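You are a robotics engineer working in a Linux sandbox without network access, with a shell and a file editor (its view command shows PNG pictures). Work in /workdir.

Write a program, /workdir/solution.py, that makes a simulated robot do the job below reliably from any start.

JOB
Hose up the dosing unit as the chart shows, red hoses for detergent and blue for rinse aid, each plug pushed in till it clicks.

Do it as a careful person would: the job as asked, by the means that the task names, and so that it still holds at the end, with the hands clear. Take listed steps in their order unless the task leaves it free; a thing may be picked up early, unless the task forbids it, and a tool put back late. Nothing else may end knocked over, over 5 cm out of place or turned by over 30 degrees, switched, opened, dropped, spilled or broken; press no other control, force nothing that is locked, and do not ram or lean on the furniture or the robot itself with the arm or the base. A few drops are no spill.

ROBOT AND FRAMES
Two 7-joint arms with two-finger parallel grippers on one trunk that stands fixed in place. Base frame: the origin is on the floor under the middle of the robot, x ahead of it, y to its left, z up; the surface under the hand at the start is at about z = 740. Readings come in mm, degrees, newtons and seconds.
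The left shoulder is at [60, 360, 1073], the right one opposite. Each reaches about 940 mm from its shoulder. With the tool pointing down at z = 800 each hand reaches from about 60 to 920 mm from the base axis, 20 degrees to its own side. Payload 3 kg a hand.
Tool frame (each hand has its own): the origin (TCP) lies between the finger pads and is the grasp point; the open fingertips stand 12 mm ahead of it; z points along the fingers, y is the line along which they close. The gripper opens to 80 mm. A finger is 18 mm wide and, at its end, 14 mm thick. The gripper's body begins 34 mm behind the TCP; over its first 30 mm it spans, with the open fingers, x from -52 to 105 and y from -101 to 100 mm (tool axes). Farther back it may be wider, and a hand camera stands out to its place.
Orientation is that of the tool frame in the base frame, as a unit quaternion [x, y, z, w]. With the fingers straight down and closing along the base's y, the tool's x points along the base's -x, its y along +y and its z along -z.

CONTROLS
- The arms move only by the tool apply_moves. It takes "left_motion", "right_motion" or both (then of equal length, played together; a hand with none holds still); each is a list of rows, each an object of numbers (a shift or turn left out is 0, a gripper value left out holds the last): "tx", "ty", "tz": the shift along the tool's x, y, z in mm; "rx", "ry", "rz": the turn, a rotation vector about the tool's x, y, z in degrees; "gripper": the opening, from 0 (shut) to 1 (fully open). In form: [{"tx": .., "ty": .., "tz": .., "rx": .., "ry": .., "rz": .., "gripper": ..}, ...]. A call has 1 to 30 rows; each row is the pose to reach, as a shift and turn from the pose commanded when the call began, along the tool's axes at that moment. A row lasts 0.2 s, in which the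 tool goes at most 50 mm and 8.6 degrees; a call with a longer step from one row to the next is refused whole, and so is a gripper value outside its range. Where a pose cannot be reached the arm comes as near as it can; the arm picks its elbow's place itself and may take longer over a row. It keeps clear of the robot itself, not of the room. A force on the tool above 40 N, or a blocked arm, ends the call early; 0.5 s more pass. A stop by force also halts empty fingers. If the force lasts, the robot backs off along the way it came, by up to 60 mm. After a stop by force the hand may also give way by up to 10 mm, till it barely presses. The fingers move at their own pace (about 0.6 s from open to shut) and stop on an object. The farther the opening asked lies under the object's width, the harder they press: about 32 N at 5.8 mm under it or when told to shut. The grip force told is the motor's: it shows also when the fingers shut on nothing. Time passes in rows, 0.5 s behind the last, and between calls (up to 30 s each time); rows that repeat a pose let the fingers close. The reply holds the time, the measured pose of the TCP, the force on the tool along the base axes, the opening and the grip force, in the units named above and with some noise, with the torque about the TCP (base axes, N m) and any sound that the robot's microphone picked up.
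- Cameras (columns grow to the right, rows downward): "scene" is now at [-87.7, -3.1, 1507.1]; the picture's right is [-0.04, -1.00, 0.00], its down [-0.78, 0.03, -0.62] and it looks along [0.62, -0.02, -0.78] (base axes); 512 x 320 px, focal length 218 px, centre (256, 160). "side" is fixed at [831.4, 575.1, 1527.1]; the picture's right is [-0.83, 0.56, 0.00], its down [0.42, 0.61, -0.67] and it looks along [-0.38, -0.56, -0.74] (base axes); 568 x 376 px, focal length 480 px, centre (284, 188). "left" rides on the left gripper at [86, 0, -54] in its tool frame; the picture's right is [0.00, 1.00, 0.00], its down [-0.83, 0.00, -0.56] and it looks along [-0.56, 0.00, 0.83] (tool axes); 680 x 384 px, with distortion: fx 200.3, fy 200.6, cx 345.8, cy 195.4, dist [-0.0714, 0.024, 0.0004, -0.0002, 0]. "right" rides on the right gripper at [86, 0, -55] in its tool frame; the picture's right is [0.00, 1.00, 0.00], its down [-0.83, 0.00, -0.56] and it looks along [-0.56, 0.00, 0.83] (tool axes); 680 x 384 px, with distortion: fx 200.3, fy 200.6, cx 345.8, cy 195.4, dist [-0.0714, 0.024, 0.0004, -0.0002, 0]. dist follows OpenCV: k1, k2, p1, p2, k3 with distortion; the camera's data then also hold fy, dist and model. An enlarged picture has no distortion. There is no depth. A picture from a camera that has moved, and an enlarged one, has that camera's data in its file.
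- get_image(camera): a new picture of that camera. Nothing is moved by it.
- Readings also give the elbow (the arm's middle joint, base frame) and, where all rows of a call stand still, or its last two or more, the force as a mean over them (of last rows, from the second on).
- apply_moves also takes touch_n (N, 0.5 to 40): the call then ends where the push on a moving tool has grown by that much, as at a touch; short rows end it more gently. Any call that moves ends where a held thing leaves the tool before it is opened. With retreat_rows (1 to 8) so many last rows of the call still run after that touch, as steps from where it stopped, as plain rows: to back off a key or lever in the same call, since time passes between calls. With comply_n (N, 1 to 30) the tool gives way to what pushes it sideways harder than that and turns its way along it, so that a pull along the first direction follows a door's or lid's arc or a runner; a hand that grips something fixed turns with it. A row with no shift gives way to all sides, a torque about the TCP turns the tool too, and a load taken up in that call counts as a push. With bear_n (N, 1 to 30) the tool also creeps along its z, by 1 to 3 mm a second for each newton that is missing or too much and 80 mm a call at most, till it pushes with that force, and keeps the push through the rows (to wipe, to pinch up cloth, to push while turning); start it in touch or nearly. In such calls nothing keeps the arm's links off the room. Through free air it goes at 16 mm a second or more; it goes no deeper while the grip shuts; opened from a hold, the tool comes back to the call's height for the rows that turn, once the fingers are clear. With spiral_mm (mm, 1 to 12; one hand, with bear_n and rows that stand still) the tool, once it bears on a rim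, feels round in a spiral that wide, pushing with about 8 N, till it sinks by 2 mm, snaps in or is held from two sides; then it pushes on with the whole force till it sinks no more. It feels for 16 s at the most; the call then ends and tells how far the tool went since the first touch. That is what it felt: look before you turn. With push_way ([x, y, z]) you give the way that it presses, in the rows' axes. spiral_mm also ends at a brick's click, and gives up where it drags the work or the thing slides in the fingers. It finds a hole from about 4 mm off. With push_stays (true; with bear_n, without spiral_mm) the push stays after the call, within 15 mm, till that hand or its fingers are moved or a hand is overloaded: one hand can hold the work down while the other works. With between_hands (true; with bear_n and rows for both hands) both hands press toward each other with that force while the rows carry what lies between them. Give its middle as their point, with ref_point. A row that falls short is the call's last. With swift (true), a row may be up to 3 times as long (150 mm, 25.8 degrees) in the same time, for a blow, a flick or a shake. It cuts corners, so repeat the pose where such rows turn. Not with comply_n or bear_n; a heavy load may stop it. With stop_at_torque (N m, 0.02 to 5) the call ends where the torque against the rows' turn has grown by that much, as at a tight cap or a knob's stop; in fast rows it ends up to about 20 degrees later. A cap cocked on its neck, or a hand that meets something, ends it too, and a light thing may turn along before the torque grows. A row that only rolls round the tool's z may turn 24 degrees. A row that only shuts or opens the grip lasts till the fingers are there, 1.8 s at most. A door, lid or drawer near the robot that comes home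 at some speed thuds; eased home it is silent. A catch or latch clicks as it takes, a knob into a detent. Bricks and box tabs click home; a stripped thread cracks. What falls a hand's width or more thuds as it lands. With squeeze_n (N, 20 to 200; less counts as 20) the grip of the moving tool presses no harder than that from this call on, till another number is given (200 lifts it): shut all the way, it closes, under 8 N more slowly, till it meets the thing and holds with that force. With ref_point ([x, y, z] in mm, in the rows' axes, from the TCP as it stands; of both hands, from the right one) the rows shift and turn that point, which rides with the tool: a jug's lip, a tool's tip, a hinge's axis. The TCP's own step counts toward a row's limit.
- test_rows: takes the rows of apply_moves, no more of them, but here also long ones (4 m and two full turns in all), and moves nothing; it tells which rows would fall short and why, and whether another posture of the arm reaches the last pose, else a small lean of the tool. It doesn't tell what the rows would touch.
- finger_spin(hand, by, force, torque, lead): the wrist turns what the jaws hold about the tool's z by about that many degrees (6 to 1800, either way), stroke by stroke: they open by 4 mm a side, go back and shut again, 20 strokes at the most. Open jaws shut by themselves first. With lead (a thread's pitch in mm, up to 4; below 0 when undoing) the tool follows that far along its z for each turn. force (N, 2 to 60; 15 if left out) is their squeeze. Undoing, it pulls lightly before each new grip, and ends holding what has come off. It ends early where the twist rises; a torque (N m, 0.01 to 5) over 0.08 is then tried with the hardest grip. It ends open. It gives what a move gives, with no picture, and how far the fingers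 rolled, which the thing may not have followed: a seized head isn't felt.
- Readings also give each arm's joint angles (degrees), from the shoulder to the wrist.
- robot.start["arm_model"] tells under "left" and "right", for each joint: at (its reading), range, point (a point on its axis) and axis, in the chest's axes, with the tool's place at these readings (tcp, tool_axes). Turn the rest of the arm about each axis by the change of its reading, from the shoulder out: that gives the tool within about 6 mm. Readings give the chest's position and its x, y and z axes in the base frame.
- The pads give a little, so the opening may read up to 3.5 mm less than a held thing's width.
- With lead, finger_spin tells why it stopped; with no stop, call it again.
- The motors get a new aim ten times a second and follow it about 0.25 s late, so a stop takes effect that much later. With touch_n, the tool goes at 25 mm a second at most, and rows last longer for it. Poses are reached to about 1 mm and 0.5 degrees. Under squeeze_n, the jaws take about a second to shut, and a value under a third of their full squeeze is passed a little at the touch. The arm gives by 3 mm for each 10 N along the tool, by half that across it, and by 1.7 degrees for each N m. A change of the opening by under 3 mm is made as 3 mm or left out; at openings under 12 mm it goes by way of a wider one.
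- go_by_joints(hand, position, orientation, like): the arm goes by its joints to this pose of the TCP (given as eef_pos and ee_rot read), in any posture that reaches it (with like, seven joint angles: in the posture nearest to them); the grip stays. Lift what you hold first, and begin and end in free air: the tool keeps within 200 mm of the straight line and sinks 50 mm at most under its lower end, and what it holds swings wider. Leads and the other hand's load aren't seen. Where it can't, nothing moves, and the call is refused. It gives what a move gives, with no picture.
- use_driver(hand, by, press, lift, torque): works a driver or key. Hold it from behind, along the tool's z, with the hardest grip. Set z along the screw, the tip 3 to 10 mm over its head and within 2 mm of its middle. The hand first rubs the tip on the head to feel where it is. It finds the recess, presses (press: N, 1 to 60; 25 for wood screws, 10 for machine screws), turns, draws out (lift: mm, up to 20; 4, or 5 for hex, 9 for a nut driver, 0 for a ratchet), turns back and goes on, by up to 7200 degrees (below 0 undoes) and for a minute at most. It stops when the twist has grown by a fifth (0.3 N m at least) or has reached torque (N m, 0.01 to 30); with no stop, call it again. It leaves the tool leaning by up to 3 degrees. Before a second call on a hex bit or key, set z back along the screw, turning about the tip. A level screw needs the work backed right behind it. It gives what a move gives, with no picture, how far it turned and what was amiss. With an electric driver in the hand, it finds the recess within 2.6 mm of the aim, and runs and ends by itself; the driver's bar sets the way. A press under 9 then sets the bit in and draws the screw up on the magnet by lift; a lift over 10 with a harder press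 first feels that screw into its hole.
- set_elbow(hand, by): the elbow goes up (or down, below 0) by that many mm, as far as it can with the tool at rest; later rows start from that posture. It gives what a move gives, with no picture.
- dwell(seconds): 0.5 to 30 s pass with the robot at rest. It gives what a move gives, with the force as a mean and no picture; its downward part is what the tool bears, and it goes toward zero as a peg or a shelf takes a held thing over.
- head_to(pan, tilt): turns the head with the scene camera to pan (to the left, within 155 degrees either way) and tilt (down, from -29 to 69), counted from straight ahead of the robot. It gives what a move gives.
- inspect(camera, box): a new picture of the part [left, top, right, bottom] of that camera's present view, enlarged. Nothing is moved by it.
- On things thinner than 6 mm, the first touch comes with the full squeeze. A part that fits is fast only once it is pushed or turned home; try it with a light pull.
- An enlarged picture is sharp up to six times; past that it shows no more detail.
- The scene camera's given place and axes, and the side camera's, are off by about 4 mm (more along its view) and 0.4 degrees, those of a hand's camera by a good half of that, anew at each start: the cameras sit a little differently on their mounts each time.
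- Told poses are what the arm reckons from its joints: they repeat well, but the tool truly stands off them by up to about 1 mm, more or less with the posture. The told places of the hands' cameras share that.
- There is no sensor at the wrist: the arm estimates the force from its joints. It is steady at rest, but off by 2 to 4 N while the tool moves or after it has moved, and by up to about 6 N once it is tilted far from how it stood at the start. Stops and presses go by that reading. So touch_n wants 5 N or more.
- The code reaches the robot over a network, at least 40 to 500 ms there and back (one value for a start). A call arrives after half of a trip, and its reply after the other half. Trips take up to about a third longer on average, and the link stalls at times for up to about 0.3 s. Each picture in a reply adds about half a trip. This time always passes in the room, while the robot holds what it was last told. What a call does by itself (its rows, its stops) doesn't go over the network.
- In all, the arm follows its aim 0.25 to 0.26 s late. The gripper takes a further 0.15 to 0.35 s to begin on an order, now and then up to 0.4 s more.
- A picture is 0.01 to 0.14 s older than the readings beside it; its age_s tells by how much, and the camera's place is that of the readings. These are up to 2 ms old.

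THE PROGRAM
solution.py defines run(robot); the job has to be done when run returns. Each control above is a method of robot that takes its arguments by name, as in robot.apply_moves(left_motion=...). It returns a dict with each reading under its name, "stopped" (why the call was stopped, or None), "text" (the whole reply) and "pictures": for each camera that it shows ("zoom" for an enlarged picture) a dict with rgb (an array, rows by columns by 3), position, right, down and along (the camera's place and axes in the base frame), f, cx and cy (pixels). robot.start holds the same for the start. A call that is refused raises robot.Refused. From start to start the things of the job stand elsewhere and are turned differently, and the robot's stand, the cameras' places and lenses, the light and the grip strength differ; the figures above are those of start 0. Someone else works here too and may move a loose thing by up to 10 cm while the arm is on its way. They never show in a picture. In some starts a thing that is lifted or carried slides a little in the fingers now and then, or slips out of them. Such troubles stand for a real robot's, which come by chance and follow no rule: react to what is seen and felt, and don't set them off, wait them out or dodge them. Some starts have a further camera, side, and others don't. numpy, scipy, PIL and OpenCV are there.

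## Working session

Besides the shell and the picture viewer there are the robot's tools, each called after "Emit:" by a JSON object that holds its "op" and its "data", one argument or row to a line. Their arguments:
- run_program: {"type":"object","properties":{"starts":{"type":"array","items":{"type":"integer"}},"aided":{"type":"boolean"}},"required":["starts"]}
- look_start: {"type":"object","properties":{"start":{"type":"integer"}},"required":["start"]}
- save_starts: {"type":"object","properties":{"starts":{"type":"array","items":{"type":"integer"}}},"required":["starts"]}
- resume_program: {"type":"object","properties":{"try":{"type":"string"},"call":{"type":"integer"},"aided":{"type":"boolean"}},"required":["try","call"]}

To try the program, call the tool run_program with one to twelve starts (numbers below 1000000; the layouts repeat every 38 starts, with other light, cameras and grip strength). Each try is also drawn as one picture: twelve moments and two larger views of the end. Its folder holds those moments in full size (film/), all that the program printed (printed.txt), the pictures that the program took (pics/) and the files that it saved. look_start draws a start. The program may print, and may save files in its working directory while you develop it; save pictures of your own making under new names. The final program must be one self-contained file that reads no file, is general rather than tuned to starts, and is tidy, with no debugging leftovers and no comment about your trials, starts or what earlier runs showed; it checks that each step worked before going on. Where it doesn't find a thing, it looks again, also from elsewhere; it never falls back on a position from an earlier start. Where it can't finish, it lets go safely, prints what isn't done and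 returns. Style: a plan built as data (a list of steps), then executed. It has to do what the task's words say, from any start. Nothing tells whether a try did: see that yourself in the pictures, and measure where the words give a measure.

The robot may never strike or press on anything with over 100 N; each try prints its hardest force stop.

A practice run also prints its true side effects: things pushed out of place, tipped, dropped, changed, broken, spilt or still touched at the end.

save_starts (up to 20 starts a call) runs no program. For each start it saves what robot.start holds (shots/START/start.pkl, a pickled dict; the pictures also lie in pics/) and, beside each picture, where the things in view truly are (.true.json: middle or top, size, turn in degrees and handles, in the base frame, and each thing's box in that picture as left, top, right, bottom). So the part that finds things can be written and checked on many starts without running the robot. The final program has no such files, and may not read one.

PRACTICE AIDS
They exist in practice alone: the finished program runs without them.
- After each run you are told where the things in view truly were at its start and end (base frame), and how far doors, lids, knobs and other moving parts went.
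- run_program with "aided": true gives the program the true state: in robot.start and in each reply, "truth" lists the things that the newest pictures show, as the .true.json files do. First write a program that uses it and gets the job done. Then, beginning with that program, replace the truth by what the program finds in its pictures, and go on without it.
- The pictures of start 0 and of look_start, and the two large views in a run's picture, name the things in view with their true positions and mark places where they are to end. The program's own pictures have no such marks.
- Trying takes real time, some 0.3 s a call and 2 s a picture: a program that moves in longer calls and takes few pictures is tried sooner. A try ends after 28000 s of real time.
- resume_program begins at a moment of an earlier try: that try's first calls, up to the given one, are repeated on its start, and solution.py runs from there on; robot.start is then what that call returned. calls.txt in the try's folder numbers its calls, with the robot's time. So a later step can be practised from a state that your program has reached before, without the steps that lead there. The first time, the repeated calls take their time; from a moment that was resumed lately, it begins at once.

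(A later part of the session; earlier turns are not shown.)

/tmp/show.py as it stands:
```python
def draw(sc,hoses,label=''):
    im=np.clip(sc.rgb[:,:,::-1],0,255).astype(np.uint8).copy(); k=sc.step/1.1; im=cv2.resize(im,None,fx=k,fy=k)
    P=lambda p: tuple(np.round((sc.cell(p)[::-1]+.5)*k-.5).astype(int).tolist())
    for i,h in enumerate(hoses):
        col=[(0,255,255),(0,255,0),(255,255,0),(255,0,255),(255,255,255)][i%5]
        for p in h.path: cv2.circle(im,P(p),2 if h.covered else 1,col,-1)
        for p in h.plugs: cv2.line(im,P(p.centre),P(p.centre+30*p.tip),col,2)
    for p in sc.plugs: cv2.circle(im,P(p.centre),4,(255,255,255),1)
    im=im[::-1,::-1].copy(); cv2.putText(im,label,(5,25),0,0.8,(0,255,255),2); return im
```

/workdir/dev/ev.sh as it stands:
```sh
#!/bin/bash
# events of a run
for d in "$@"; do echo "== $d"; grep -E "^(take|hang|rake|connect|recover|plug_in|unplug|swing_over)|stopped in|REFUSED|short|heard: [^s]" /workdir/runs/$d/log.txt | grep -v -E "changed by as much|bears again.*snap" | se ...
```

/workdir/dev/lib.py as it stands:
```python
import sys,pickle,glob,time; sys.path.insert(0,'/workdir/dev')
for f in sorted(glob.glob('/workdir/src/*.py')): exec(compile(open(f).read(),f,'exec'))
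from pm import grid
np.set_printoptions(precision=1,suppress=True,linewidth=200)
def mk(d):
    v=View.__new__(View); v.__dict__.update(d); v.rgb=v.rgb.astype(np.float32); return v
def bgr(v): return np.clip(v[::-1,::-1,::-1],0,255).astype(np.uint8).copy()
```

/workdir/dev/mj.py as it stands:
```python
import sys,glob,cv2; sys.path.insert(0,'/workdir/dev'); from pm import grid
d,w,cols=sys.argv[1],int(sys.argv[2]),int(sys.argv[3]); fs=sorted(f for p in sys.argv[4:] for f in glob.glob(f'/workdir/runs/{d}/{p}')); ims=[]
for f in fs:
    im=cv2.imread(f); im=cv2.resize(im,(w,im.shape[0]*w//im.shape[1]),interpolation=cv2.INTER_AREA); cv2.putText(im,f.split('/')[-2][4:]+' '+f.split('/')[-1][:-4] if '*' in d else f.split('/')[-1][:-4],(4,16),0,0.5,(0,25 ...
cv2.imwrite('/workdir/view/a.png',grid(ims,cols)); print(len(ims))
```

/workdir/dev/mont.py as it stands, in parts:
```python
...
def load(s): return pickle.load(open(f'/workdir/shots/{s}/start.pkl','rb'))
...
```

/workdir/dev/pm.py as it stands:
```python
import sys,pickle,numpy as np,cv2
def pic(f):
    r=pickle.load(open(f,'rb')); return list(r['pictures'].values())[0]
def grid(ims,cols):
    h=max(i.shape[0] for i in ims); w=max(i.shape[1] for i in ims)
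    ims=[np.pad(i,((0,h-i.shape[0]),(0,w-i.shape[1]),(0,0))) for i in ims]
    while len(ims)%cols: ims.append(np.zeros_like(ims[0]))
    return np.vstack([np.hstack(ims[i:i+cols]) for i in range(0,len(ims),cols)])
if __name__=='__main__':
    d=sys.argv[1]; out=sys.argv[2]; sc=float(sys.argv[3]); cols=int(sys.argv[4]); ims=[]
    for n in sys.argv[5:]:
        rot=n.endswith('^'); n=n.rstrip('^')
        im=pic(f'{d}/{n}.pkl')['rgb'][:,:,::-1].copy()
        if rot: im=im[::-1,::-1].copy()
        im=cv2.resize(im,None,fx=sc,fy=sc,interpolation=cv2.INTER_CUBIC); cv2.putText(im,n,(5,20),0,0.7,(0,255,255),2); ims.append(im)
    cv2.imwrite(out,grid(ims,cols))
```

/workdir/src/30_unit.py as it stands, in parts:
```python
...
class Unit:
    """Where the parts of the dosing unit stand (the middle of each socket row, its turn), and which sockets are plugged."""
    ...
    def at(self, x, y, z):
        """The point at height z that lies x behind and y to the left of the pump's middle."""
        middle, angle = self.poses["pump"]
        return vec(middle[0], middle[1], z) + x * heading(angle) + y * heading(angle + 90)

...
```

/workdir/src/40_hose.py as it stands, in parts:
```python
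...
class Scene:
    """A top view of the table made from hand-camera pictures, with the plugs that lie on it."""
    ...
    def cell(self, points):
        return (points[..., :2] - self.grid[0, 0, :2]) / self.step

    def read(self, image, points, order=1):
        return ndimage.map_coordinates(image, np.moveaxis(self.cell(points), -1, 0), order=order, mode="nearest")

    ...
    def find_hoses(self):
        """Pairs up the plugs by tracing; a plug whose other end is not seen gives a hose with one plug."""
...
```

View /workdir/view/a.png

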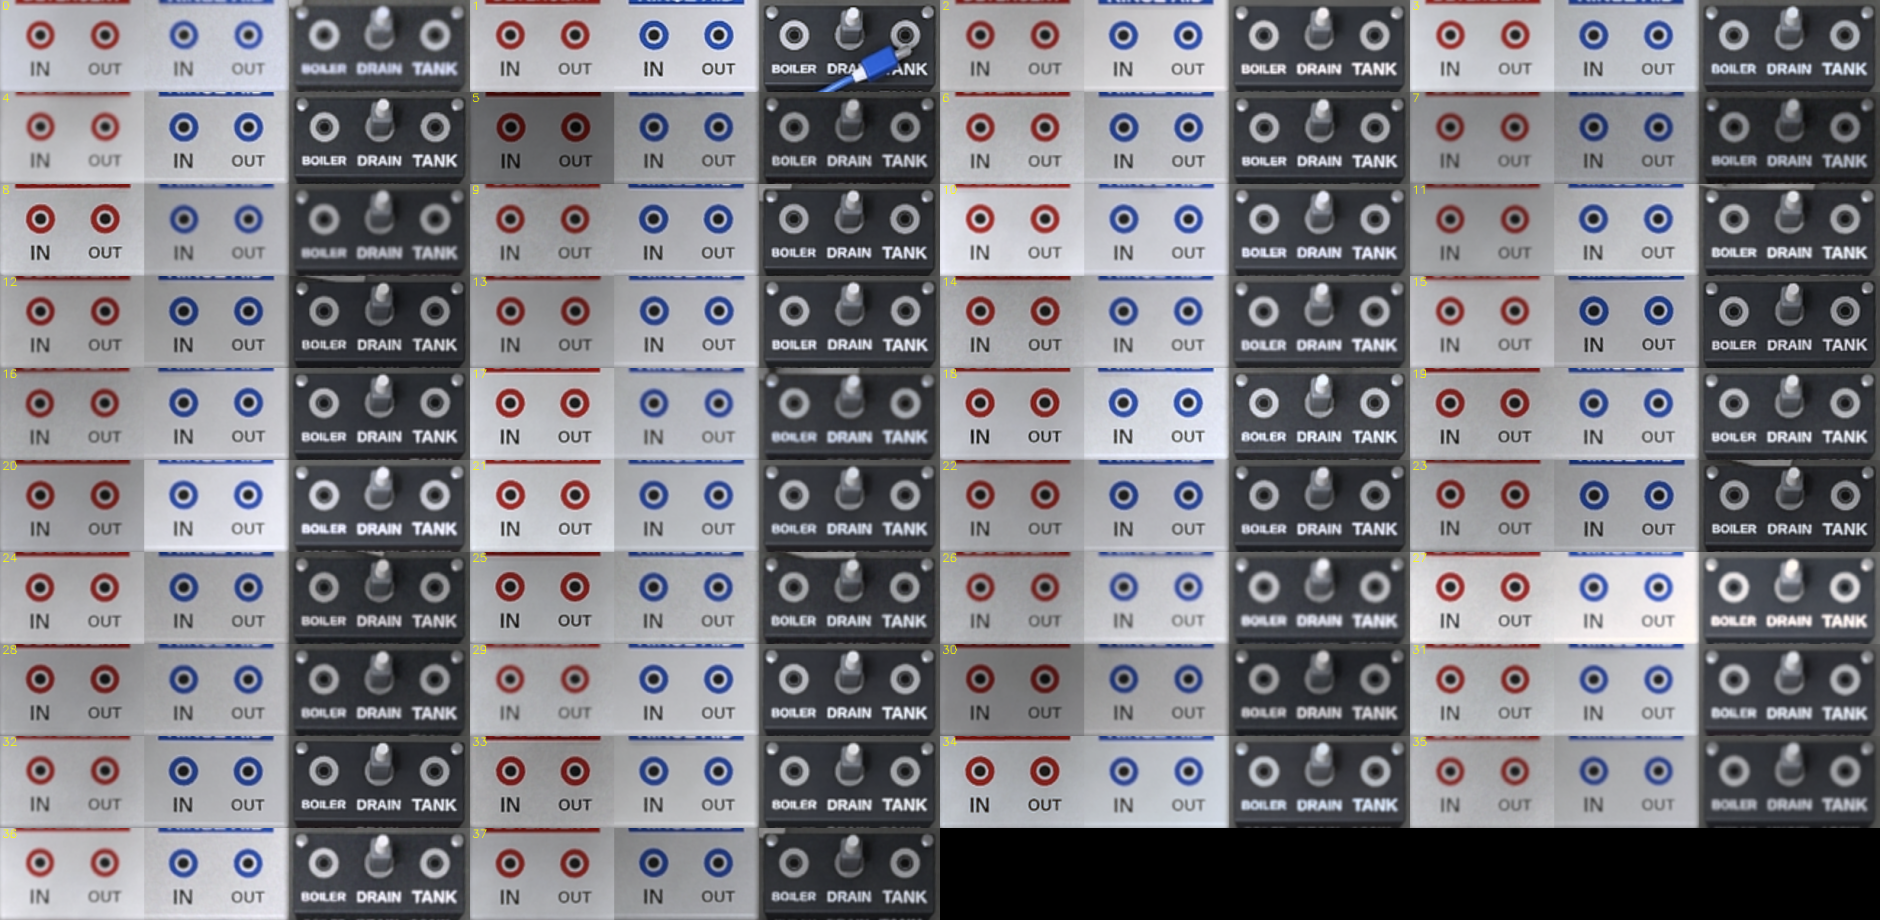

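Emit:
{"op": "run_program", "data": {
  "starts": [87,89,76,80,106,107,77,78,79,98,108,111]
}}

```text
start 87: the program ran to its end; ended at 602 s after 408 calls; force stops 0; side effects: none; picture: runs/023_start87/film.png
truly, at the start (base frame, mm): red hose middle [343.0, 63.0, 744.0]; red hose plug middle [341.0, 326.0, 748.0], turned -89.0 degrees; red hose plug middle [364.0, -200.0, 748.0], turned -79.0 degrees; blue hose middle [317.0, -96.0, 745.0]; blue hose plug middle [318.0, 168.0, 751.0], turned -175.0 degrees; blue hose plug middle [302.0, -360.0, 748.0], turned -40.0 degrees; red hose middle [435.0, -72.0, 744.0]; red hose plug middle [452.0, 190.0, 748.0], turned -39.0 degrees; red hose plug middle [422.0, -334.0, 748.0], turned -84.0 degrees; blue hose middle [483.0, 61.0, 744.0]; blue hose plug middle [476.0, 325.0, 748.0], turned -82.0 degrees; blue hose plug middle [488.0, -204.0, 748.0], turned -84.0 degrees; blanking plug middle [558.0, -285.0, 798.0], turned 90.0 degrees; hose chart middle [726.0, -124.0, 903.0], turned -104.0 degrees; cross divider middle [585.0, 517.0, 771.0], turned -90.0 degrees; stacking post middle [378.0, 430.0, 785.0], turned 90.0 degrees
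truly, at the end (base frame, mm): red hose middle [593.0, 89.0, 971.0]; red hose plug middle [550.0, 195.0, 875.0], turned 144.0 degrees; red hose plug middle [548.0, 60.0, 838.0], turned -10.0 degrees; blue hose middle [610.0, -202.0, 931.0]; blue hose plug middle [548.0, -120.0, 838.0], turned -176.0 degrees; blue hose plug middle [558.0, -237.0, 798.0], turned 26.0 degrees; red hose middle [584.0, -175.0, 922.0]; red hose plug middle [548.0, 4.0, 838.0], turned -176.0 degrees; red hose plug middle [558.0, -333.0, 798.0], turned 35.0 degrees; blue hose middle [573.0, 92.0, 961.0]; blue hose plug middle [550.0, 275.0, 875.0], turned 142.0 degrees; blue hose plug middle [548.0, -64.0, 838.0], turned -11.0 degrees; blanking plug middle [558.0, -285.0, 798.0], turned 90.0 degrees; hose chart middle [726.0, -124.0, 903.0], turned -104.0 degrees; stacking post middle [378.0, 430.0, 785.0], turned 90.0 degrees
Trying anew: a pose is out of reach.
Trying anew: an arm fell short of its pose.
All four hoses have clicked in and are seen in their sockets.
01H3RH!H!2

start 89: the program ran to its end; ended at 523 s after 370 calls; force stops 0; side effects: none; picture: runs/023_start89/film.png
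truly, at the start (base frame, mm): red hose middle [284.0, -47.0, 744.0]; red hose plug middle [291.0, 217.0, 748.0], turned -63.0 degrees; red hose plug middle [278.0, -310.0, 748.0], turned -80.0 degrees; blue hose middle [449.0, -138.0, 744.0]; blue hose plug middle [476.0, 125.0, 748.0], turned 36.0 degrees; blue hose plug middle [405.0, -398.0, 748.0], turned 41.0 degrees; red hose middle [407.0, 9.0, 748.0]; red hose plug middle [433.0, 271.0, 748.0], turned -112.0 degrees; red hose plug middle [372.0, -252.0, 748.0], turned 26.0 degrees; blue hose middle [394.0, 137.0, 744.0]; blue hose plug middle [374.0, 400.0, 748.0], turned -76.0 degrees; blue hose plug middle [420.0, -126.0, 748.0], turned -87.0 degrees; blanking plug middle [558.0, -235.0, 798.0], turned 90.0 degrees; hose chart middle [740.0, 100.0, 903.0], turned -94.0 degrees; stacking post middle [378.0, 480.0, 785.0], turned 90.0 degrees; stacking post middle [378.0, 538.0, 785.0], turned 90.0 degrees
truly, at the end (base frame, mm): red hose middle [578.0, 143.0, 981.0]; red hose plug middle [550.0, 245.0, 875.0], turned 145.0 degrees; red hose plug middle [548.0, 110.0, 838.0], turned -10.0 degrees; blue hose middle [555.0, 145.0, 961.0]; blue hose plug middle [550.0, 325.0, 875.0], turned 52.0 degrees; blue hose plug middle [548.0, -14.0, 838.0], turned -10.0 degrees; red hose middle [590.0, -125.0, 919.0]; red hose plug middle [548.0, 54.0, 838.0], turned -176.0 degrees; red hose plug middle [558.0, -283.0, 798.0], turned 35.0 degrees; blue hose middle [617.0, -151.0, 925.0]; blue hose plug middle [548.0, -70.0, 838.0], turned -175.0 degrees; blue hose plug middle [558.0, -187.0, 798.0], turned 25.0 degrees; blanking plug middle [558.0, -235.0, 798.0], turned 90.0 degrees; hose chart middle [740.0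, 100.0, 903.0], turned -94.0 degrees; stacking post middle [378.0, 480.0, 785.0], turned 90.0 degrees
All four hoses have clicked in and are seen in their sockets.
0HSR13H2

start 76: the program ran to its end; ended at 1137 s after 743 calls; force stops 0; side effects: none; picture: runs/023_start76/film.png
truly, at the start (base frame, mm): red hose middle [409.0, 113.0, 744.0]; red hose plug middle [397.0, 377.0, 748.0], turned -74.0 degrees; red hose plug middle [423.0, -151.0, 748.0], turned -95.0 degrees; blue hose middle [440.0, -25.0, 744.0]; blue hose plug middle [451.0, 239.0, 748.0], turned 14.0 degrees; blue hose plug middle [419.0, -287.0, 748.0], turned 49.0 degrees; red hose middle [525.0, -100.0, 746.0]; red hose plug middle [538.0, 162.0, 749.0], turned 83.0 degrees; red hose plug middle [516.0, -361.0, 748.0], turned -9.0 degrees; blue hose middle [519.0, 47.0, 746.0]; blue hose plug middle [554.0, 307.0, 748.0], turned 157.0 degrees; blue hose plug middle [481.0, -212.0, 748.0], turned 30.0 degrees; blanking plug middle [658.0, -235.0, 798.0], turned 90.0 degrees; stacking post middle [478.0, 480.0, 785.0], turned 90.0 degrees; orange marker peg middle [420.0, 509.0, 767.0], turned 90.0 degrees; stacking post middle [478.0, 538.0, 785.0], turned 90.0 degrees
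truly, at the end (base frame, mm): red hose middle [672.0, 143.0, 983.0]; red hose plug middle [650.0, 245.0, 875.0], turned 145.0 degrees; red hose plug middle [648.0, 110.0, 838.0], turned -10.0 degrees; blue hose middle [693.0, -157.0, 940.0]; blue hose plug middle [648.0, -70.0, 838.0], turned -176.0 degrees; blue hose plug middle [658.0, -187.0, 798.0], turned 25.0 degrees; red hose middle [663.0, -129.0, 927.0]; red hose plug middle [648.0, 54.0, 838.0], turned -175.0 degrees; red hose plug middle [658.0, -283.0, 798.0], turned 36.0 degrees; blue hose middle [660.0, 141.0, 965.0]; blue hose plug middle [650.0, 325.0, 875.0], turned 142.0 degrees; blue hose plug middle [648.0, -13.0, 838.0], turned -10.0 degrees; blanking plug middle [658.0, -235.0, 798.0], turned 90.0 degrees; hose chart middle [846.0, 19.0, 903.0], turned -105.0 degrees; stacking post middle [478.0, 480.0, 785.0], turned 90.0 degrees
All four hoses have clicked in and are seen in their sockets.
10SSSSSSSSSRSSSSSSS23

start 80: the program ran to its end; ended at 532 s after 368 calls; force stops 0; side effects: none; picture: runs/023_start80/film.png
truly, at the start (base frame, mm): red hose middle [491.0, -19.0, 745.0]; red hose plug middle [538.0, 240.0, 748.0], turned 19.0 degrees; red hose plug middle [425.0, -273.0, 749.0], turned 71.0 degrees; blue hose middle [438.0, -98.0, 744.0]; blue hose plug middle [423.0, 162.0, 748.0], turned 6.0 degrees; blue hose plug middle [464.0, -357.0, 748.0], turned 103.0 degrees; red hose middle [563.0, -189.0, 744.0]; red hose plug middle [582.0, 74.0, 748.0], turned -66.0 degrees; red hose plug middle [544.0, -452.0, 748.0], turned -83.0 degrees; blue hose middle [502.0, -85.0, 746.0]; blue hose plug middle [487.0, 178.0, 748.0], turned 81.0 degrees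; blue hose plug middle [508.0, -349.0, 748.0], turned 15.0 degrees; stacking post middle [478.0, 380.0, 785.0], turned 90.0 degrees; blanking plug middle [658.0, -335.0, 798.0], turned 90.0 degrees; hose chart middle [860.0, -17.0, 903.0], turned -107.0 degrees; stacking post middle [478.0, 438.0, 785.0], turned 90.0 degrees
truly, at the end (base frame, mm): red hose middle [707.0, 48.0, 965.0]; red hose plug middle [650.0, 145.0, 875.0], turned 145.0 degrees; red hose plug middle [648.0, 10.0, 838.0], turned -10.0 degrees; blue hose middle [665.0, 41.0, 963.0]; blue hose plug middle [650.0, 225.0, 875.0], turned 142.0 degrees; blue hose plug middle [648.0, -114.0, 838.0], turned -10.0 degrees; red hose middle [677.0, -225.0, 924.0]; red hose plug middle [648.0, -46.0, 838.0], turned -175.0 degrees; red hose plug middle [658.0, -383.0, 798.0], turned 35.0 degrees; blue hose middle [700.0, -255.0, 937.0]; blue hose plug middle [648.0, -170.0, 838.0], turned -175.0 degrees; blue hose plug middle [658.0, -287.0, 798.0], turned 25.0 degrees; blanking plug middle [659.0, -335.0, 798.0], turned 90.0 degrees; hose chart middle [860.0, -17.0, 903.0], turned -107.0 degrees; stacking post middle [478.0, 380.0, 785.0], turned 90.0 degrees
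All four hoses have clicked in and are seen in their sockets.
1SH02H3

start 106: the program ran to its end; ended at 505 s after 301 calls; force stops 0; side effects: du hose a on the floor; du hose b on the floor; du hose a on the floor; du hose b on the floor; picture: runs/023_start106/film.png
truly, at the start (base frame, mm): red hose middle [281.0, 117.0, 744.0]; red hose plug middle [278.0, 381.0, 748.0], turned -61.0 degrees; red hose plug middle [285.0, -146.0, 748.0], turned -78.0 degrees; blue hose middle [455.0, -114.0, 745.0]; blue hose plug middle [481.0, 139.0, 749.0], turned 72.0 degrees; blue hose plug middle [449.0, -370.0, 748.0], turned -130.0 degrees; red hose middle [453.0, 57.0, 748.0]; red hose plug middle [483.0, 314.0, 748.0], turned 44.0 degrees; red hose plug middle [365.0, -169.0, 748.0], turned 33.0 degrees; blue hose middle [461.0, 109.0, 745.0]; blue hose plug middle [467.0, 370.0, 748.0], turned -92.0 degrees; blue hose plug middle [422.0, -145.0, 750.0], turned 68.0 degrees; hose chart middle [740.0, 109.0, 903.0], turned -93.0 degrees; blanking plug middle [558.0, -235.0, 798.0], turned 90.0 degrees; stacking post middle [378.0, 480.0, 785.0], turned 90.0 degrees; cross divider middle [585.0, 567.0, 771.0], turned -90.0 degrees
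truly, at the end (base frame, mm): red hose middle [594.0, 129.0, 961.0]; red hose plug middle [550.0, 245.0, 875.0], turned 145.0 degrees; red hose plug middle [548.0, 110.0, 838.0], turned -100.0 degrees; blue hose middle [633.0, -132.0, 908.0]; blue hose plug middle [548.0, -70.0, 838.0], turned -175.0 degrees; blue hose plug middle [558.0, -187.0, 798.0], turned 25.0 degrees; red hose middle [226.0, 335.0, 6.0]; red hose plug middle [446.0, 277.0, 10.0], turned -91.0 degrees; red hose plug middle [172.0, 528.0, 8.0], turned -25.0 degrees; blue hose middle [267.0, 330.0, 7.0]; blue hose plug middle [119.0, 432.0, 10.0], turned -114.0 degrees; blue hose plug middle [175.0, 325.0, 8.0], turned 142.0 degrees; blanking plug middle [558.0, -235.0, 798.0], turned 90.0 degrees; hose chart middle [740.0, 109.0, 903.0], turned -93.0 degrees; stacking post middle [378.0, 480.0, 785.0], turned 90.0 degrees
Trying anew: stopped in row 4 (right hand): the held thing left the tool.
Trying anew: a plug has shifted in the fingers.
No hose can be taken as seen from here.
No hose can be taken as seen from here.
No hose can be taken as seen from here.
No hose can be taken as seen from here.
No hose can be taken as seen from here.
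No hose can be taken as seen from here.
Not done: the blue hose between rinse CAN and rinse IN.
Not done: the red hose between TANK and detergent OUT.
0!0H1!1

start 107: the program ran to its end; ended at 628 s after 404 calls; force stops 0; side effects: none; picture: runs/023_start107/film.png
truly, at the start (base frame, mm): red hose middle [304.0, 29.0, 744.0]; red hose plug middle [292.0, 292.0, 748.0], turned -59.0 degrees; red hose plug middle [315.0, -234.0, 748.0], turned -77.0 degrees; blue hose middle [450.0, -137.0, 744.0]; blue hose plug middle [482.0, 121.0, 748.0], turned -27.0 degrees; blue hose plug middle [435.0, -397.0, 748.0], turned 78.0 degrees; red hose middle [471.0, -61.0, 746.0]; red hose plug middle [437.0, 197.0, 748.0], turned 62.0 degrees; red hose plug middle [486.0, -318.0, 748.0], turned -149.0 degrees; blue hose middle [370.0, 96.0, 744.0]; blue hose plug middle [341.0, 358.0, 748.0], turned -55.0 degrees; blue hose plug middle [400.0, -166.0, 748.0], turned -73.0 degrees; blanking plug middle [558.0, -235.0, 798.0], turned 90.0 degrees; hose chart middle [757.0, -27.0, 903.0], turned -83.0 degrees; stacking post middle [378.0, 480.0, 785.0], turned 90.0 degrees; stacking post middle [378.0, 538.0, 785.0], turned 90.0 degrees
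truly, at the end (base frame, mm): red hose middle [585.0, 144.0, 978.0]; red hose plug middle [550.0, 245.0, 875.0], turned 145.0 degrees; red hose plug middle [548.0, 110.0, 838.0], turned -9.0 degrees; blue hose middle [561.0, 145.0, 960.0]; blue hose plug middle [550.0, 325.0, 875.0], turned 52.0 degrees; blue hose plug middle [548.0, -14.0, 838.0], turned -10.0 degrees; red hose middle [584.0, -127.0, 922.0]; red hose plug middle [548.0, 54.0, 838.0], turned -175.0 degrees; red hose plug middle [558.0, -283.0, 798.0], turned 36.0 degrees; blue hose middle [614.0, -152.0, 928.0]; blue hose plug middle [548.0, -70.0, 838.0], turned -175.0 degrees; blue hose plug middle [558.0, -187.0, 798.0], turned 25.0 degrees; blanking plug middle [559.0, -235.0, 798.0], turned 90.0 degrees; hose chart middle [757.0, -27.0, 903.0], turned -83.0 degrees; stacking post middle [378.0, 480.0, 785.0], turned 90.0 degrees
All four hoses have clicked in and are seen in their sockets.
0S1SRH3H2

start 77: the program ran to its end; ended at 526 s after 360 calls; force stops 0; side effects: none; picture: runs/023_start77/film.png
truly, at the start (base frame, mm): red hose middle [335.0, 150.0, 747.0]; red hose plug middle [286.0, 376.0, 748.0], turned -65.0 degrees; red hose plug middle [293.0, -31.0, 754.0], turned 32.0 degrees; blue hose middle [305.0, -11.0, 745.0]; blue hose plug middle [343.0, 247.0, 748.0], turned 74.0 degrees; blue hose plug middle [316.0, -273.0, 748.0], turned 41.0 degrees; red hose middle [438.0, -160.0, 745.0]; red hose plug middle [446.0, 97.0, 749.0], turned 76.0 degrees; red hose plug middle [458.0, -421.0, 748.0], turned 85.0 degrees; blue hose middle [454.0, -65.0, 752.0]; blue hose plug middle [412.0, 193.0, 748.0], turned -59.0 degrees; blue hose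 plug middle [529.0, -311.0, 796.0], turned -66.0 degrees; blanking plug middle [558.0, -285.0, 798.0], turned 90.0 degrees; hose chart middle [755.0, 5.0, 903.0], turned -86.0 degrees; stacking post middle [378.0, 430.0, 785.0], turned 90.0 degrees; cross divider middle [585.0, 517.0, 771.0], turned -90.0 degrees
truly, at the end (base frame, mm): red hose middle [608.0, 84.0, 954.0]; red hose plug middle [550.0, 195.0, 875.0], turned 146.0 degrees; red hose plug middle [548.0, 60.0, 838.0], turned -10.0 degrees; blue hose middle [597.0, -206.0, 939.0]; blue hose plug middle [548.0, -120.0, 838.0], turned -175.0 degrees; blue hose plug middle [558.0, -237.0, 798.0], turned 25.0 degrees; red hose middle [575.0, -173.0, 925.0]; red hose plug middle [548.0, 4.0, 838.0], turned -175.0 degrees; red hose plug middle [558.0, -333.0, 798.0], turned 35.0 degrees; blue hose middle [584.0, 87.0, 955.0]; blue hose plug middle [550.0, 275.0, 875.0], turned 142.0 degrees; blue hose plug middle [548.0, -64.0, 838.0], turned -100.0 degrees; blanking plug middle [558.0, -285.0, 798.0], turned 90.0 degrees; hose chart middle [755.0, 5.0, 903.0], turned -86.0 degrees; stacking post middle [378.0, 430.0, 785.0], turned 90.0 degrees
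All four hoses have clicked in and are seen in their sockets.
S10HH23

start 78: the program ran to its end; ended at 530 s after 350 calls; force stops 0; side effects: none; picture: runs/023_start78/film.png
truly, at the start (base frame, mm): red hose middle [366.0, 19.0, 746.0]; red hose plug middle [406.0, 280.0, 748.0], turned 45.0 degrees; red hose plug middle [329.0, -242.0, 748.0], turned 9.0 degrees; blue hose middle [361.0, -93.0, 745.0]; blue hose plug middle [390.0, 157.0, 751.0], turned -22.0 degrees; blue hose plug middle [336.0, -345.0, 748.0], turned 136.0 degrees; red hose middle [475.0, -117.0, 744.0]; red hose plug middle [497.0, 145.0, 748.0], turned -64.0 degrees; red hose plug middle [452.0, -380.0, 748.0], turned -128.0 degrees; blue hose middle [457.0, -41.0, 744.0]; blue hose plug middle [467.0, 223.0, 748.0], turned -64.0 degrees; blue hose plug middle [448.0, -304.0, 748.0], turned -43.0 degrees; hose chart middle [835.0, 38.0, 903.0], turned -90.0 degrees; blanking plug middle [608.0, -285.0, 798.0], turned 90.0 degrees
truly, at the end (base frame, mm): red hose middle [610.0, 94.0, 986.0]; red hose plug middle [600.0, 195.0, 875.0], turned 144.0 degrees; red hose plug middle [598.0, 60.0, 838.0], turned -10.0 degrees; blue hose middle [661.0, -203.0, 930.0]; blue hose plug middle [598.0, -120.0, 838.0], turned -175.0 degrees; blue hose plug middle [608.0, -237.0, 798.0], turned 25.0 degrees; red hose middle [634.0, -173.0, 918.0]; red hose plug middle [598.0, 4.0, 838.0], turned 95.0 degrees; red hose plug middle [608.0, -333.0, 798.0], turned 35.0 degrees; blue hose middle [594.0, 90.0, 965.0]; blue hose plug middle [600.0, 275.0, 875.0], turned 142.0 degrees; blue hose plug middle [598.0, -64.0, 838.0], turned -10.0 degrees; blanking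 plug middle [608.0, -285.0, 798.0], turned 90.0 degrees; hose chart middle [835.0, 38.0, 903.0], turned -90.0 degrees; stacking post middle [428.0, 430.0, 785.0], turned 90.0 degrees
All four hoses have clicked in and are seen in their sockets.
S01H3S2

start 79: the program ran to its end; ended at 586 s after 351 calls; force stops 0; side effects: none; picture: runs/023_start79/film.png
truly, at the start (base frame, mm): red hose middle [296.0, 122.0, 744.0]; red hose plug middle [312.0, 385.0, 748.0], turned -65.0 degrees; red hose plug middle [280.0, -141.0, 748.0], turned -83.0 degrees; blue hose middle [368.0, -53.0, 744.0]; blue hose plug middle [345.0, 209.0, 748.0], turned -57.0 degrees; blue hose plug middle [391.0, -316.0, 748.0], turned -74.0 degrees; red hose middle [432.0, -29.0, 744.0]; red hose plug middle [433.0, 235.0, 748.0], turned -62.0 degrees; red hose plug middle [431.0, -292.0, 748.0], turned -79.0 degrees; blue hose middle [479.0, -44.0, 744.0]; blue hose plug middle [469.0, 219.0, 748.0], turned -60.0 degrees; blue hose plug middle [489.0, -307.0, 748.0], turned -77.0 degrees; blanking plug middle [558.0, -235.0, 798.0], turned 90.0 degrees; hose chart middle [775.0, 85.0, 903.0], turned -79.0 degrees; stacking post middle [378.0, 480.0, 785.0], turned 90.0 degrees
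truly, at the end (base frame, mm): red hose middle [570.0, 143.0, 984.0]; red hose plug middle [550.0, 245.0, 875.0], turned 145.0 degrees; red hose plug middle [548.0, 110.0, 838.0], turned -10.0 degrees; blue hose middle [625.0, -149.0, 916.0]; blue hose plug middle [548.0, -70.0, 838.0], turned -175.0 degrees; blue hose plug middle [558.0, -187.0, 798.0], turned 25.0 degrees; red hose middle [596.0, -124.0, 913.0]; red hose plug middle [548.0, 54.0, 838.0], turned 95.0 degrees; red hose plug middle [558.0, -283.0, 798.0], turned 35.0 degrees; blue hose middle [551.0, 142.0, 961.0]; blue hose plug middle [550.0, 325.0, 875.0], turned 53.0 degrees; blue hose plug middle [549.0, -14.0, 838.0], turned -11.0 degrees; blanking plug middle [558.0, -235.0, 798.0], turned 90.0 degrees; hose chart middle [775.0, 85.0, 903.0], turned -79.0 degrees; stacking post middle [378.0, 480.0, 785.0], turned 90.0 degrees
All four hoses have clicked in and are seen in their sockets.
01H3RH2

start 98: the program ran to its end; ended at 517 s after 372 calls; force stops 1, the hardest at 47 N; side effects: none; picture: runs/023_start98/film.png
truly, at the start (base frame, mm): red hose middle [323.0, 110.0, 744.0]; red hose plug middle [310.0, 373.0, 748.0], turned -59.0 degrees; red hose plug middle [336.0, -153.0, 748.0], turned -76.0 degrees; blue hose middle [477.0, 81.0, 744.0]; blue hose plug middle [471.0, 345.0, 748.0], turned -80.0 degrees; blue hose plug middle [490.0, -183.0, 748.0], turned -80.0 degrees; red hose middle [437.0, -43.0, 744.0]; red hose plug middle [438.0, 220.0, 748.0], turned -63.0 degrees; red hose plug middle [436.0, -307.0, 748.0], turned -78.0 degrees; blue hose middle [386.0, 11.0, 744.0]; blue hose plug middle [398.0, 274.0, 748.0], turned -64.0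 degrees; blue hose plug middle [374.0, -252.0, 748.0], turned -82.0 degrees; blanking plug middle [558.0, -235.0, 798.0], turned 90.0 degrees; hose chart middle [729.0, 81.0, 903.0], turned -85.0 degrees; stacking post middle [378.0, 480.0, 785.0], turned 90.0 degrees; stacking post middle [378.0, 538.0, 785.0], turned 90.0 degrees
truly, at the end (base frame, mm): red hose middle [587.0, 142.0, 976.0]; red hose plug middle [550.0, 245.0, 875.0], turned 145.0 degrees; red hose plug middle [548.0, 110.0, 838.0], turned -10.0 degrees; blue hose middle [570.0, 141.0, 963.0]; blue hose plug middle [550.0, 325.0, 875.0], turned 142.0 degrees; blue hose plug middle [548.0, -14.0, 838.0], turned -10.0 degrees; red hose middle [585.0, -124.0, 922.0]; red hose plug middle [548.0, 54.0, 838.0], turned -175.0 degrees; red hose plug middle [558.0, -283.0, 798.0], turned 35.0 degrees; blue hose middle [611.0, -151.0, 930.0]; blue hose plug middle [548.0, -70.0, 838.0], turned -175.0 degrees; blue hose plug middle [558.0, -187.0, 798.0], turned 25.0 degrees; blanking plug middle [558.0, -235.0, 798.0], turned 90.0 degrees; hose chart middle [729.0, 81.0, 903.0], turned -85.0 degrees; stacking post middle [378.0, 480.0, 785.0], turned 90.0 degrees
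Trying anew: stopped in row 4 (left hand): the force on the tool passed its limit at 47 N (the readings are from after the stop).
All four hoses have clicked in and are seen in their sockets.
01H3R!RH2

start 108: the program ran to its end; ended at 618 s after 360 calls; force stops 0; side effects: none; picture: runs/023_start108/film.png
truly, at the start (base frame, mm): red hose middle [364.0, 90.0, 744.0]; red hose plug middle [380.0, 353.0, 748.0], turned -65.0 degrees; red hose plug middle [347.0, -173.0, 748.0], turned -83.0 degrees; blue hose middle [520.0, 22.0, 746.0]; blue hose plug middle [512.0, 285.0, 748.0], turned 22.0 degrees; blue hose plug middle [519.0, -240.0, 748.0], turned 67.0 degrees; red hose middle [513.0, -63.0, 744.0]; red hose plug middle [479.0, 196.0, 748.0], turned -14.0 degrees; red hose plug middle [544.0, -320.0, 748.0], turned -159.0 degrees; blue hose middle [417.0, -30.0, 744.0]; blue hose plug middle [436.0, 233.0, 748.0], turned -66.0 degrees; blue hose plug middle [399.0, -293.0, 748.0], turned -83.0 degrees; blanking plug middle [608.0, -235.0, 798.0], turned 90.0 degrees; stacking post middle [428.0, 480.0, 785.0], turned 90.0 degrees; hose chart middle [791.0, 116.0, 903.0], turned -99.0 degrees; stacking post middle [428.0, 538.0, 785.0], turned 90.0 degrees
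truly, at the end (base frame, mm): red hose middle [643.0, 144.0, 973.0]; red hose plug middle [600.0, 245.0, 875.0], turned 145.0 degrees; red hose plug middle [598.0, 110.0, 838.0], turned -10.0 degrees; blue hose middle [616.0, 146.0, 957.0]; blue hose plug middle [600.0, 325.0, 875.0], turned 51.0 degrees; blue hose plug middle [598.0, -14.0, 838.0], turned -10.0 degrees; red hose middle [629.0, -127.0, 924.0]; red hose plug middle [598.0, 54.0, 838.0], turned -175.0 degrees; red hose plug middle [608.0, -283.0, 798.0], turned 35.0 degrees; blue hose middle [657.0, -153.0, 933.0]; blue hose plug middle [598.0, -70.0, 838.0], turned -175.0 degrees; blue hose plug middle [608.0, -187.0, 798.0], turned 25.0 degrees; blanking plug middle [608.0, -235.0, 798.0], turned 90.0 degrees; hose chart middle [791.0, 116.0, 903.0], turned -99.0 degrees; stacking post middle [428.0, 480.0, 785.0], turned 90.0 degrees
All four hoses have clicked in and are seen in their sockets.
01RH2RH3

start 111: the program ran to its end; ended at 677 s after 431 calls; force stops 0; side effects: none; picture: runs/023_start111/film.png
truly, at the start (base frame, mm): red hose middle [366.0, 133.0, 744.0]; red hose plug middle [360.0, 396.0, 748.0], turned -62.0 degrees; red hose plug middle [371.0, -130.0, 748.0], turned -77.0 degrees; blue hose middle [393.0, 36.0, 744.0]; blue hose plug middle [398.0, 300.0, 748.0], turned -64.0 degrees; blue hose plug middle [387.0, -227.0, 748.0], turned -79.0 degrees; red hose middle [452.0, -36.0, 744.0]; red hose plug middle [492.0, 226.0, 748.0], turned -83.0 degrees; red hose plug middle [399.0, -294.0, 748.0], turned -101.0 degrees; blue hose middle [527.0, 45.0, 744.0]; blue hose plug middle [520.0, 309.0, 748.0], turned -63.0 degrees; blue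 hose plug middle [535.0, -218.0, 748.0], turned -78.0 degrees; blanking plug middle [608.0, -235.0, 798.0], turned 90.0 degrees; stacking post middle [428.0, 480.0, 785.0], turned 90.0 degrees; stacking post middle [428.0, 538.0, 785.0], turned 90.0 degrees; orange marker peg middle [370.0, 509.0, 767.0], turned 90.0 degrees
truly, at the end (base frame, mm): red hose middle [615.0, 144.0, 985.0]; red hose plug middle [600.0, 245.0, 875.0], turned 145.0 degrees; red hose plug middle [598.0, 110.0, 838.0], turned -10.0 degrees; blue hose middle [671.0, -148.0, 921.0]; blue hose plug middle [598.0, -70.0, 838.0], turned -175.0 degrees; blue hose plug middle [608.0, -187.0, 798.0], turned 25.0 degrees; red hose middle [642.0, -124.0, 915.0]; red hose plug middle [598.0, 54.0, 838.0], turned 95.0 degrees; red hose plug middle [608.0, -283.0, 798.0], turned 35.0 degrees; blue hose middle [596.0, 144.0, 962.0]; blue hose plug middle [600.0, 325.0, 875.0], turned 51.0 degrees; blue hose plug middle [598.0, -14.0, 838.0], turned -10.0 degrees; blanking plug middle [608.0, -235.0, 798.0], turned 90.0 degrees; stacking post middle [428.0, 480.0, 785.0], turned 90.0 degrees; hose chart middle [815.0, 16.0, 903.0], turned -104.0 degrees
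All four hoses have clicked in and are seen in their sockets.
SSS01H3RH2
```

```bash
cd /workdir && ls runs/023_start106 | tr '\n' ' '; W=170 dev/ev.sh 023_start106; python dev/mj.py 023_start106 630 3 'd0*.jpg'
```

```text
calls.txt d01_top.jpg d02_trouble.jpg d03_edge0.jpg d04_top.jpg d05_top.jpg d06_edge0.jpg d07_top.jpg d08_shiftleft.jpg d09_trouble.jpg d10_top.jpg d11_top.jpg d12_top.jpg d13_top.jpg d14_top.jpg d15_top.jpg d16_top.jpg film film.png log.txt pics printed.txt s01.pkl s04.pkl s05.pkl s07.pkl s10.pkl s11.pkl s12.pkl s13.pkl s14.pkl s15.pkl s16.pkl solution.py == 023_start106
connect  
take left (([276.9, 380.7, 748.5]), ([-0., 1., 0.]), 17, (43, 0, 1, 10, 0, 0))
take right (([ 285.1, -144.4, 748.5]), ([ 0., -1., 0.]), 17, (43, 0, 1, 10, 0, 0))
 #44 65s apply l [371.6 340.2 899.5] q[ 10 -17 0 166 -33 41 -50] g16.3 F[0 0 0] r [340.1 -69. 900.3] q[ 29 2 22 142 -18 54 -26] g0.0 F[0 0 0] stopped in row 4 (right hand
recover
hang left (([357.8, 380.1, 748.5]), ([0., 1., 0.]), 17, (43, 0, 1, 10, 0, 0))
connect  
take left (([358.4, 384.3, 748.5]), ([0.1, 1. , 0. ]), 17, (43, 0, 1, 10, 0, 0))
take right (([ 305.2, -139.1, 748.5]), ([-0.1, -1. , 0. ]), 17, (43, 0, 1, 10, 0, 0))
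plug_in left detergent CAN -35
 #102 REFUSED go_by_joints it found no way there; nothing moved
plug_in right detergent IN -10
take right (([ 449.3, -370.7, 748.5]), ([-0.3, -1. , 0. ]), 17, (20, 0, 1, 0, 0, 0))
hang right (([ 318.7, -270. , 748.5]), ([-0.1, -1. , 0. ]), 17, (20, 0, 1, 0, 0, 0))
 #157 261s go_by r [ 348.1 254.4 1280.9] q[ 50 22 18 60 -2 89 -20] g16.3 F[0 1 2] heard: thud
 #158 267s dwell heard: thud, thud, thud
connect  
take left (([395.2, 218.7, 748.5]), ([0.6, 0.8, 0. ]), 17, (43, 0, 1, 10, 0, 0))
take right (([ 317.7, -273.7, 748.5]), ([ 0., -1., 0.]), 17, (43, 0, 1, 10, 0, 0))
recover
connect  
take left (([348.4, 251.6, 748.5]), ([-0., 1., 0.]), 17, (43, 0, 1, 10, 0, 0))
take right (([ 358.6, -266.7, 748.5]), ([-0.1, -1. , 0. ]), 17, (43, 0, 1, 10, 0, 0))
plug_in right BOILER 25
plug_in left rinse OUT 5
9
```

View /workdir/view/a.png

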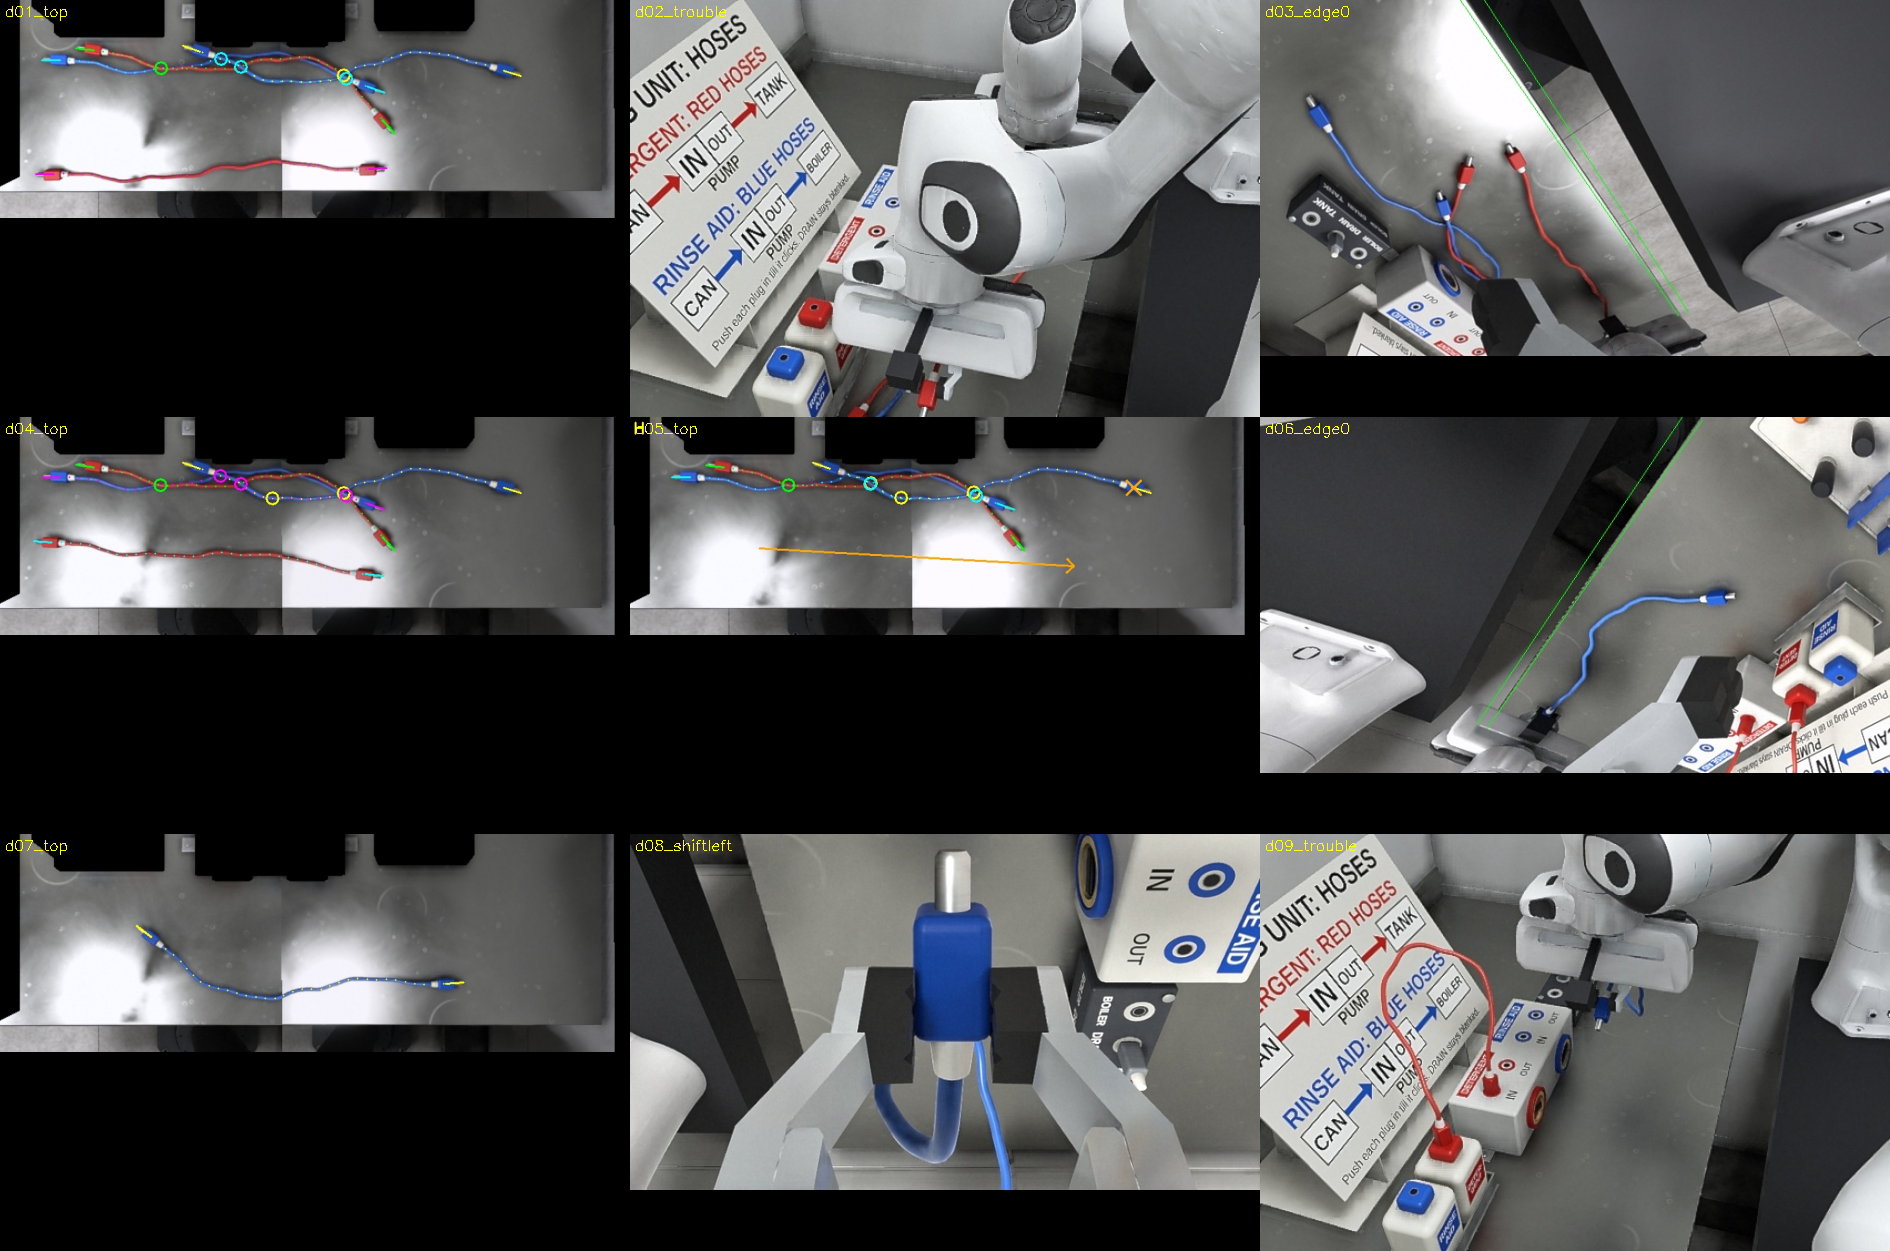

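```bash
cd /workdir && cat dev/show.py; cat > dev/z1.py <<'P'
exec(open('dev/lib.py').read())
f=sys.argv[1]; y0,y1=float(sys.argv[2]),float(sys.argv[3])
vs,po,pl=pickle.load(open('runs/%s.pkl'%f,'rb')); vs=[mk(v) for v in vs]; u=Unit(po); u.plugged=pl
sc=Scene(vs,u,u.at(-345,-600,0),u.at(20,450,0),1.5); H=sc.find_hoses()
g=Scene(vs,u,u.at(-200,y0,0),u.at(-40,y1,0),(y1-y0)/1800); a=bgr(g.rgb*1.4); b=a.copy()
for h,c in zip(H,[(0,255,255),(0,255,0),(255,255,0),(255,0,255),(255,255,255),(0,128,255)]):
    for p in h.line: q=g.cell(p); cv2.circle(b,(int(a.shape[1]-1-q[1]),int(a.shape[0]-1-q[0])),3,c,-1 if h is H[0] else 1)
cv2.imwrite('view/a.png',np.vstack([a,b]))
P
python dev/z1.py 023_start106/s05 -230 400
```

```text
def draw(sc,hoses,label='',crossings=(),move=None):
    im=np.clip(sc.rgb[:,:,::-1],0,255).astype(np.uint8).copy(); k=sc.step/1.1; im=cv2.resize(im,None,fx=k,fy=k)
    P=lambda p: tuple(np.round((sc.cell(p)[::-1]+.5)*k-.5).astype(int).tolist())
    cols=[(0,255,255),(0,255,0),(255,255,0),(255,0,255),(255,255,255)]*3
    for h,col in zip(hoses,cols):
        for p in h.line[::2]: cv2.circle(im,P(p),1,col,-1)
        for p in h.plugs: cv2.line(im,P(p.centre),P(p.centre+30*p.tip),col,2)
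    for c in crossings: cv2.circle(im,P(c.point),9,cols[hoses.index(c.top)],2)
    if move is not None:
        cv2.drawMarker(im,P(move.grasp.target),(0,165,255),1,22,2)
        if move.end: cv2.arrowedLine(im,P(move.end.target-525*move.end.tip if move.pivot is None else move.pivot),P(move.end.target),(0,165,255),2,tipLength=.03)
    im=im[::-1,::-1].copy(); cv2.putText(im,label,(5,25),0,0.8,(0,255,255),2); return im
```

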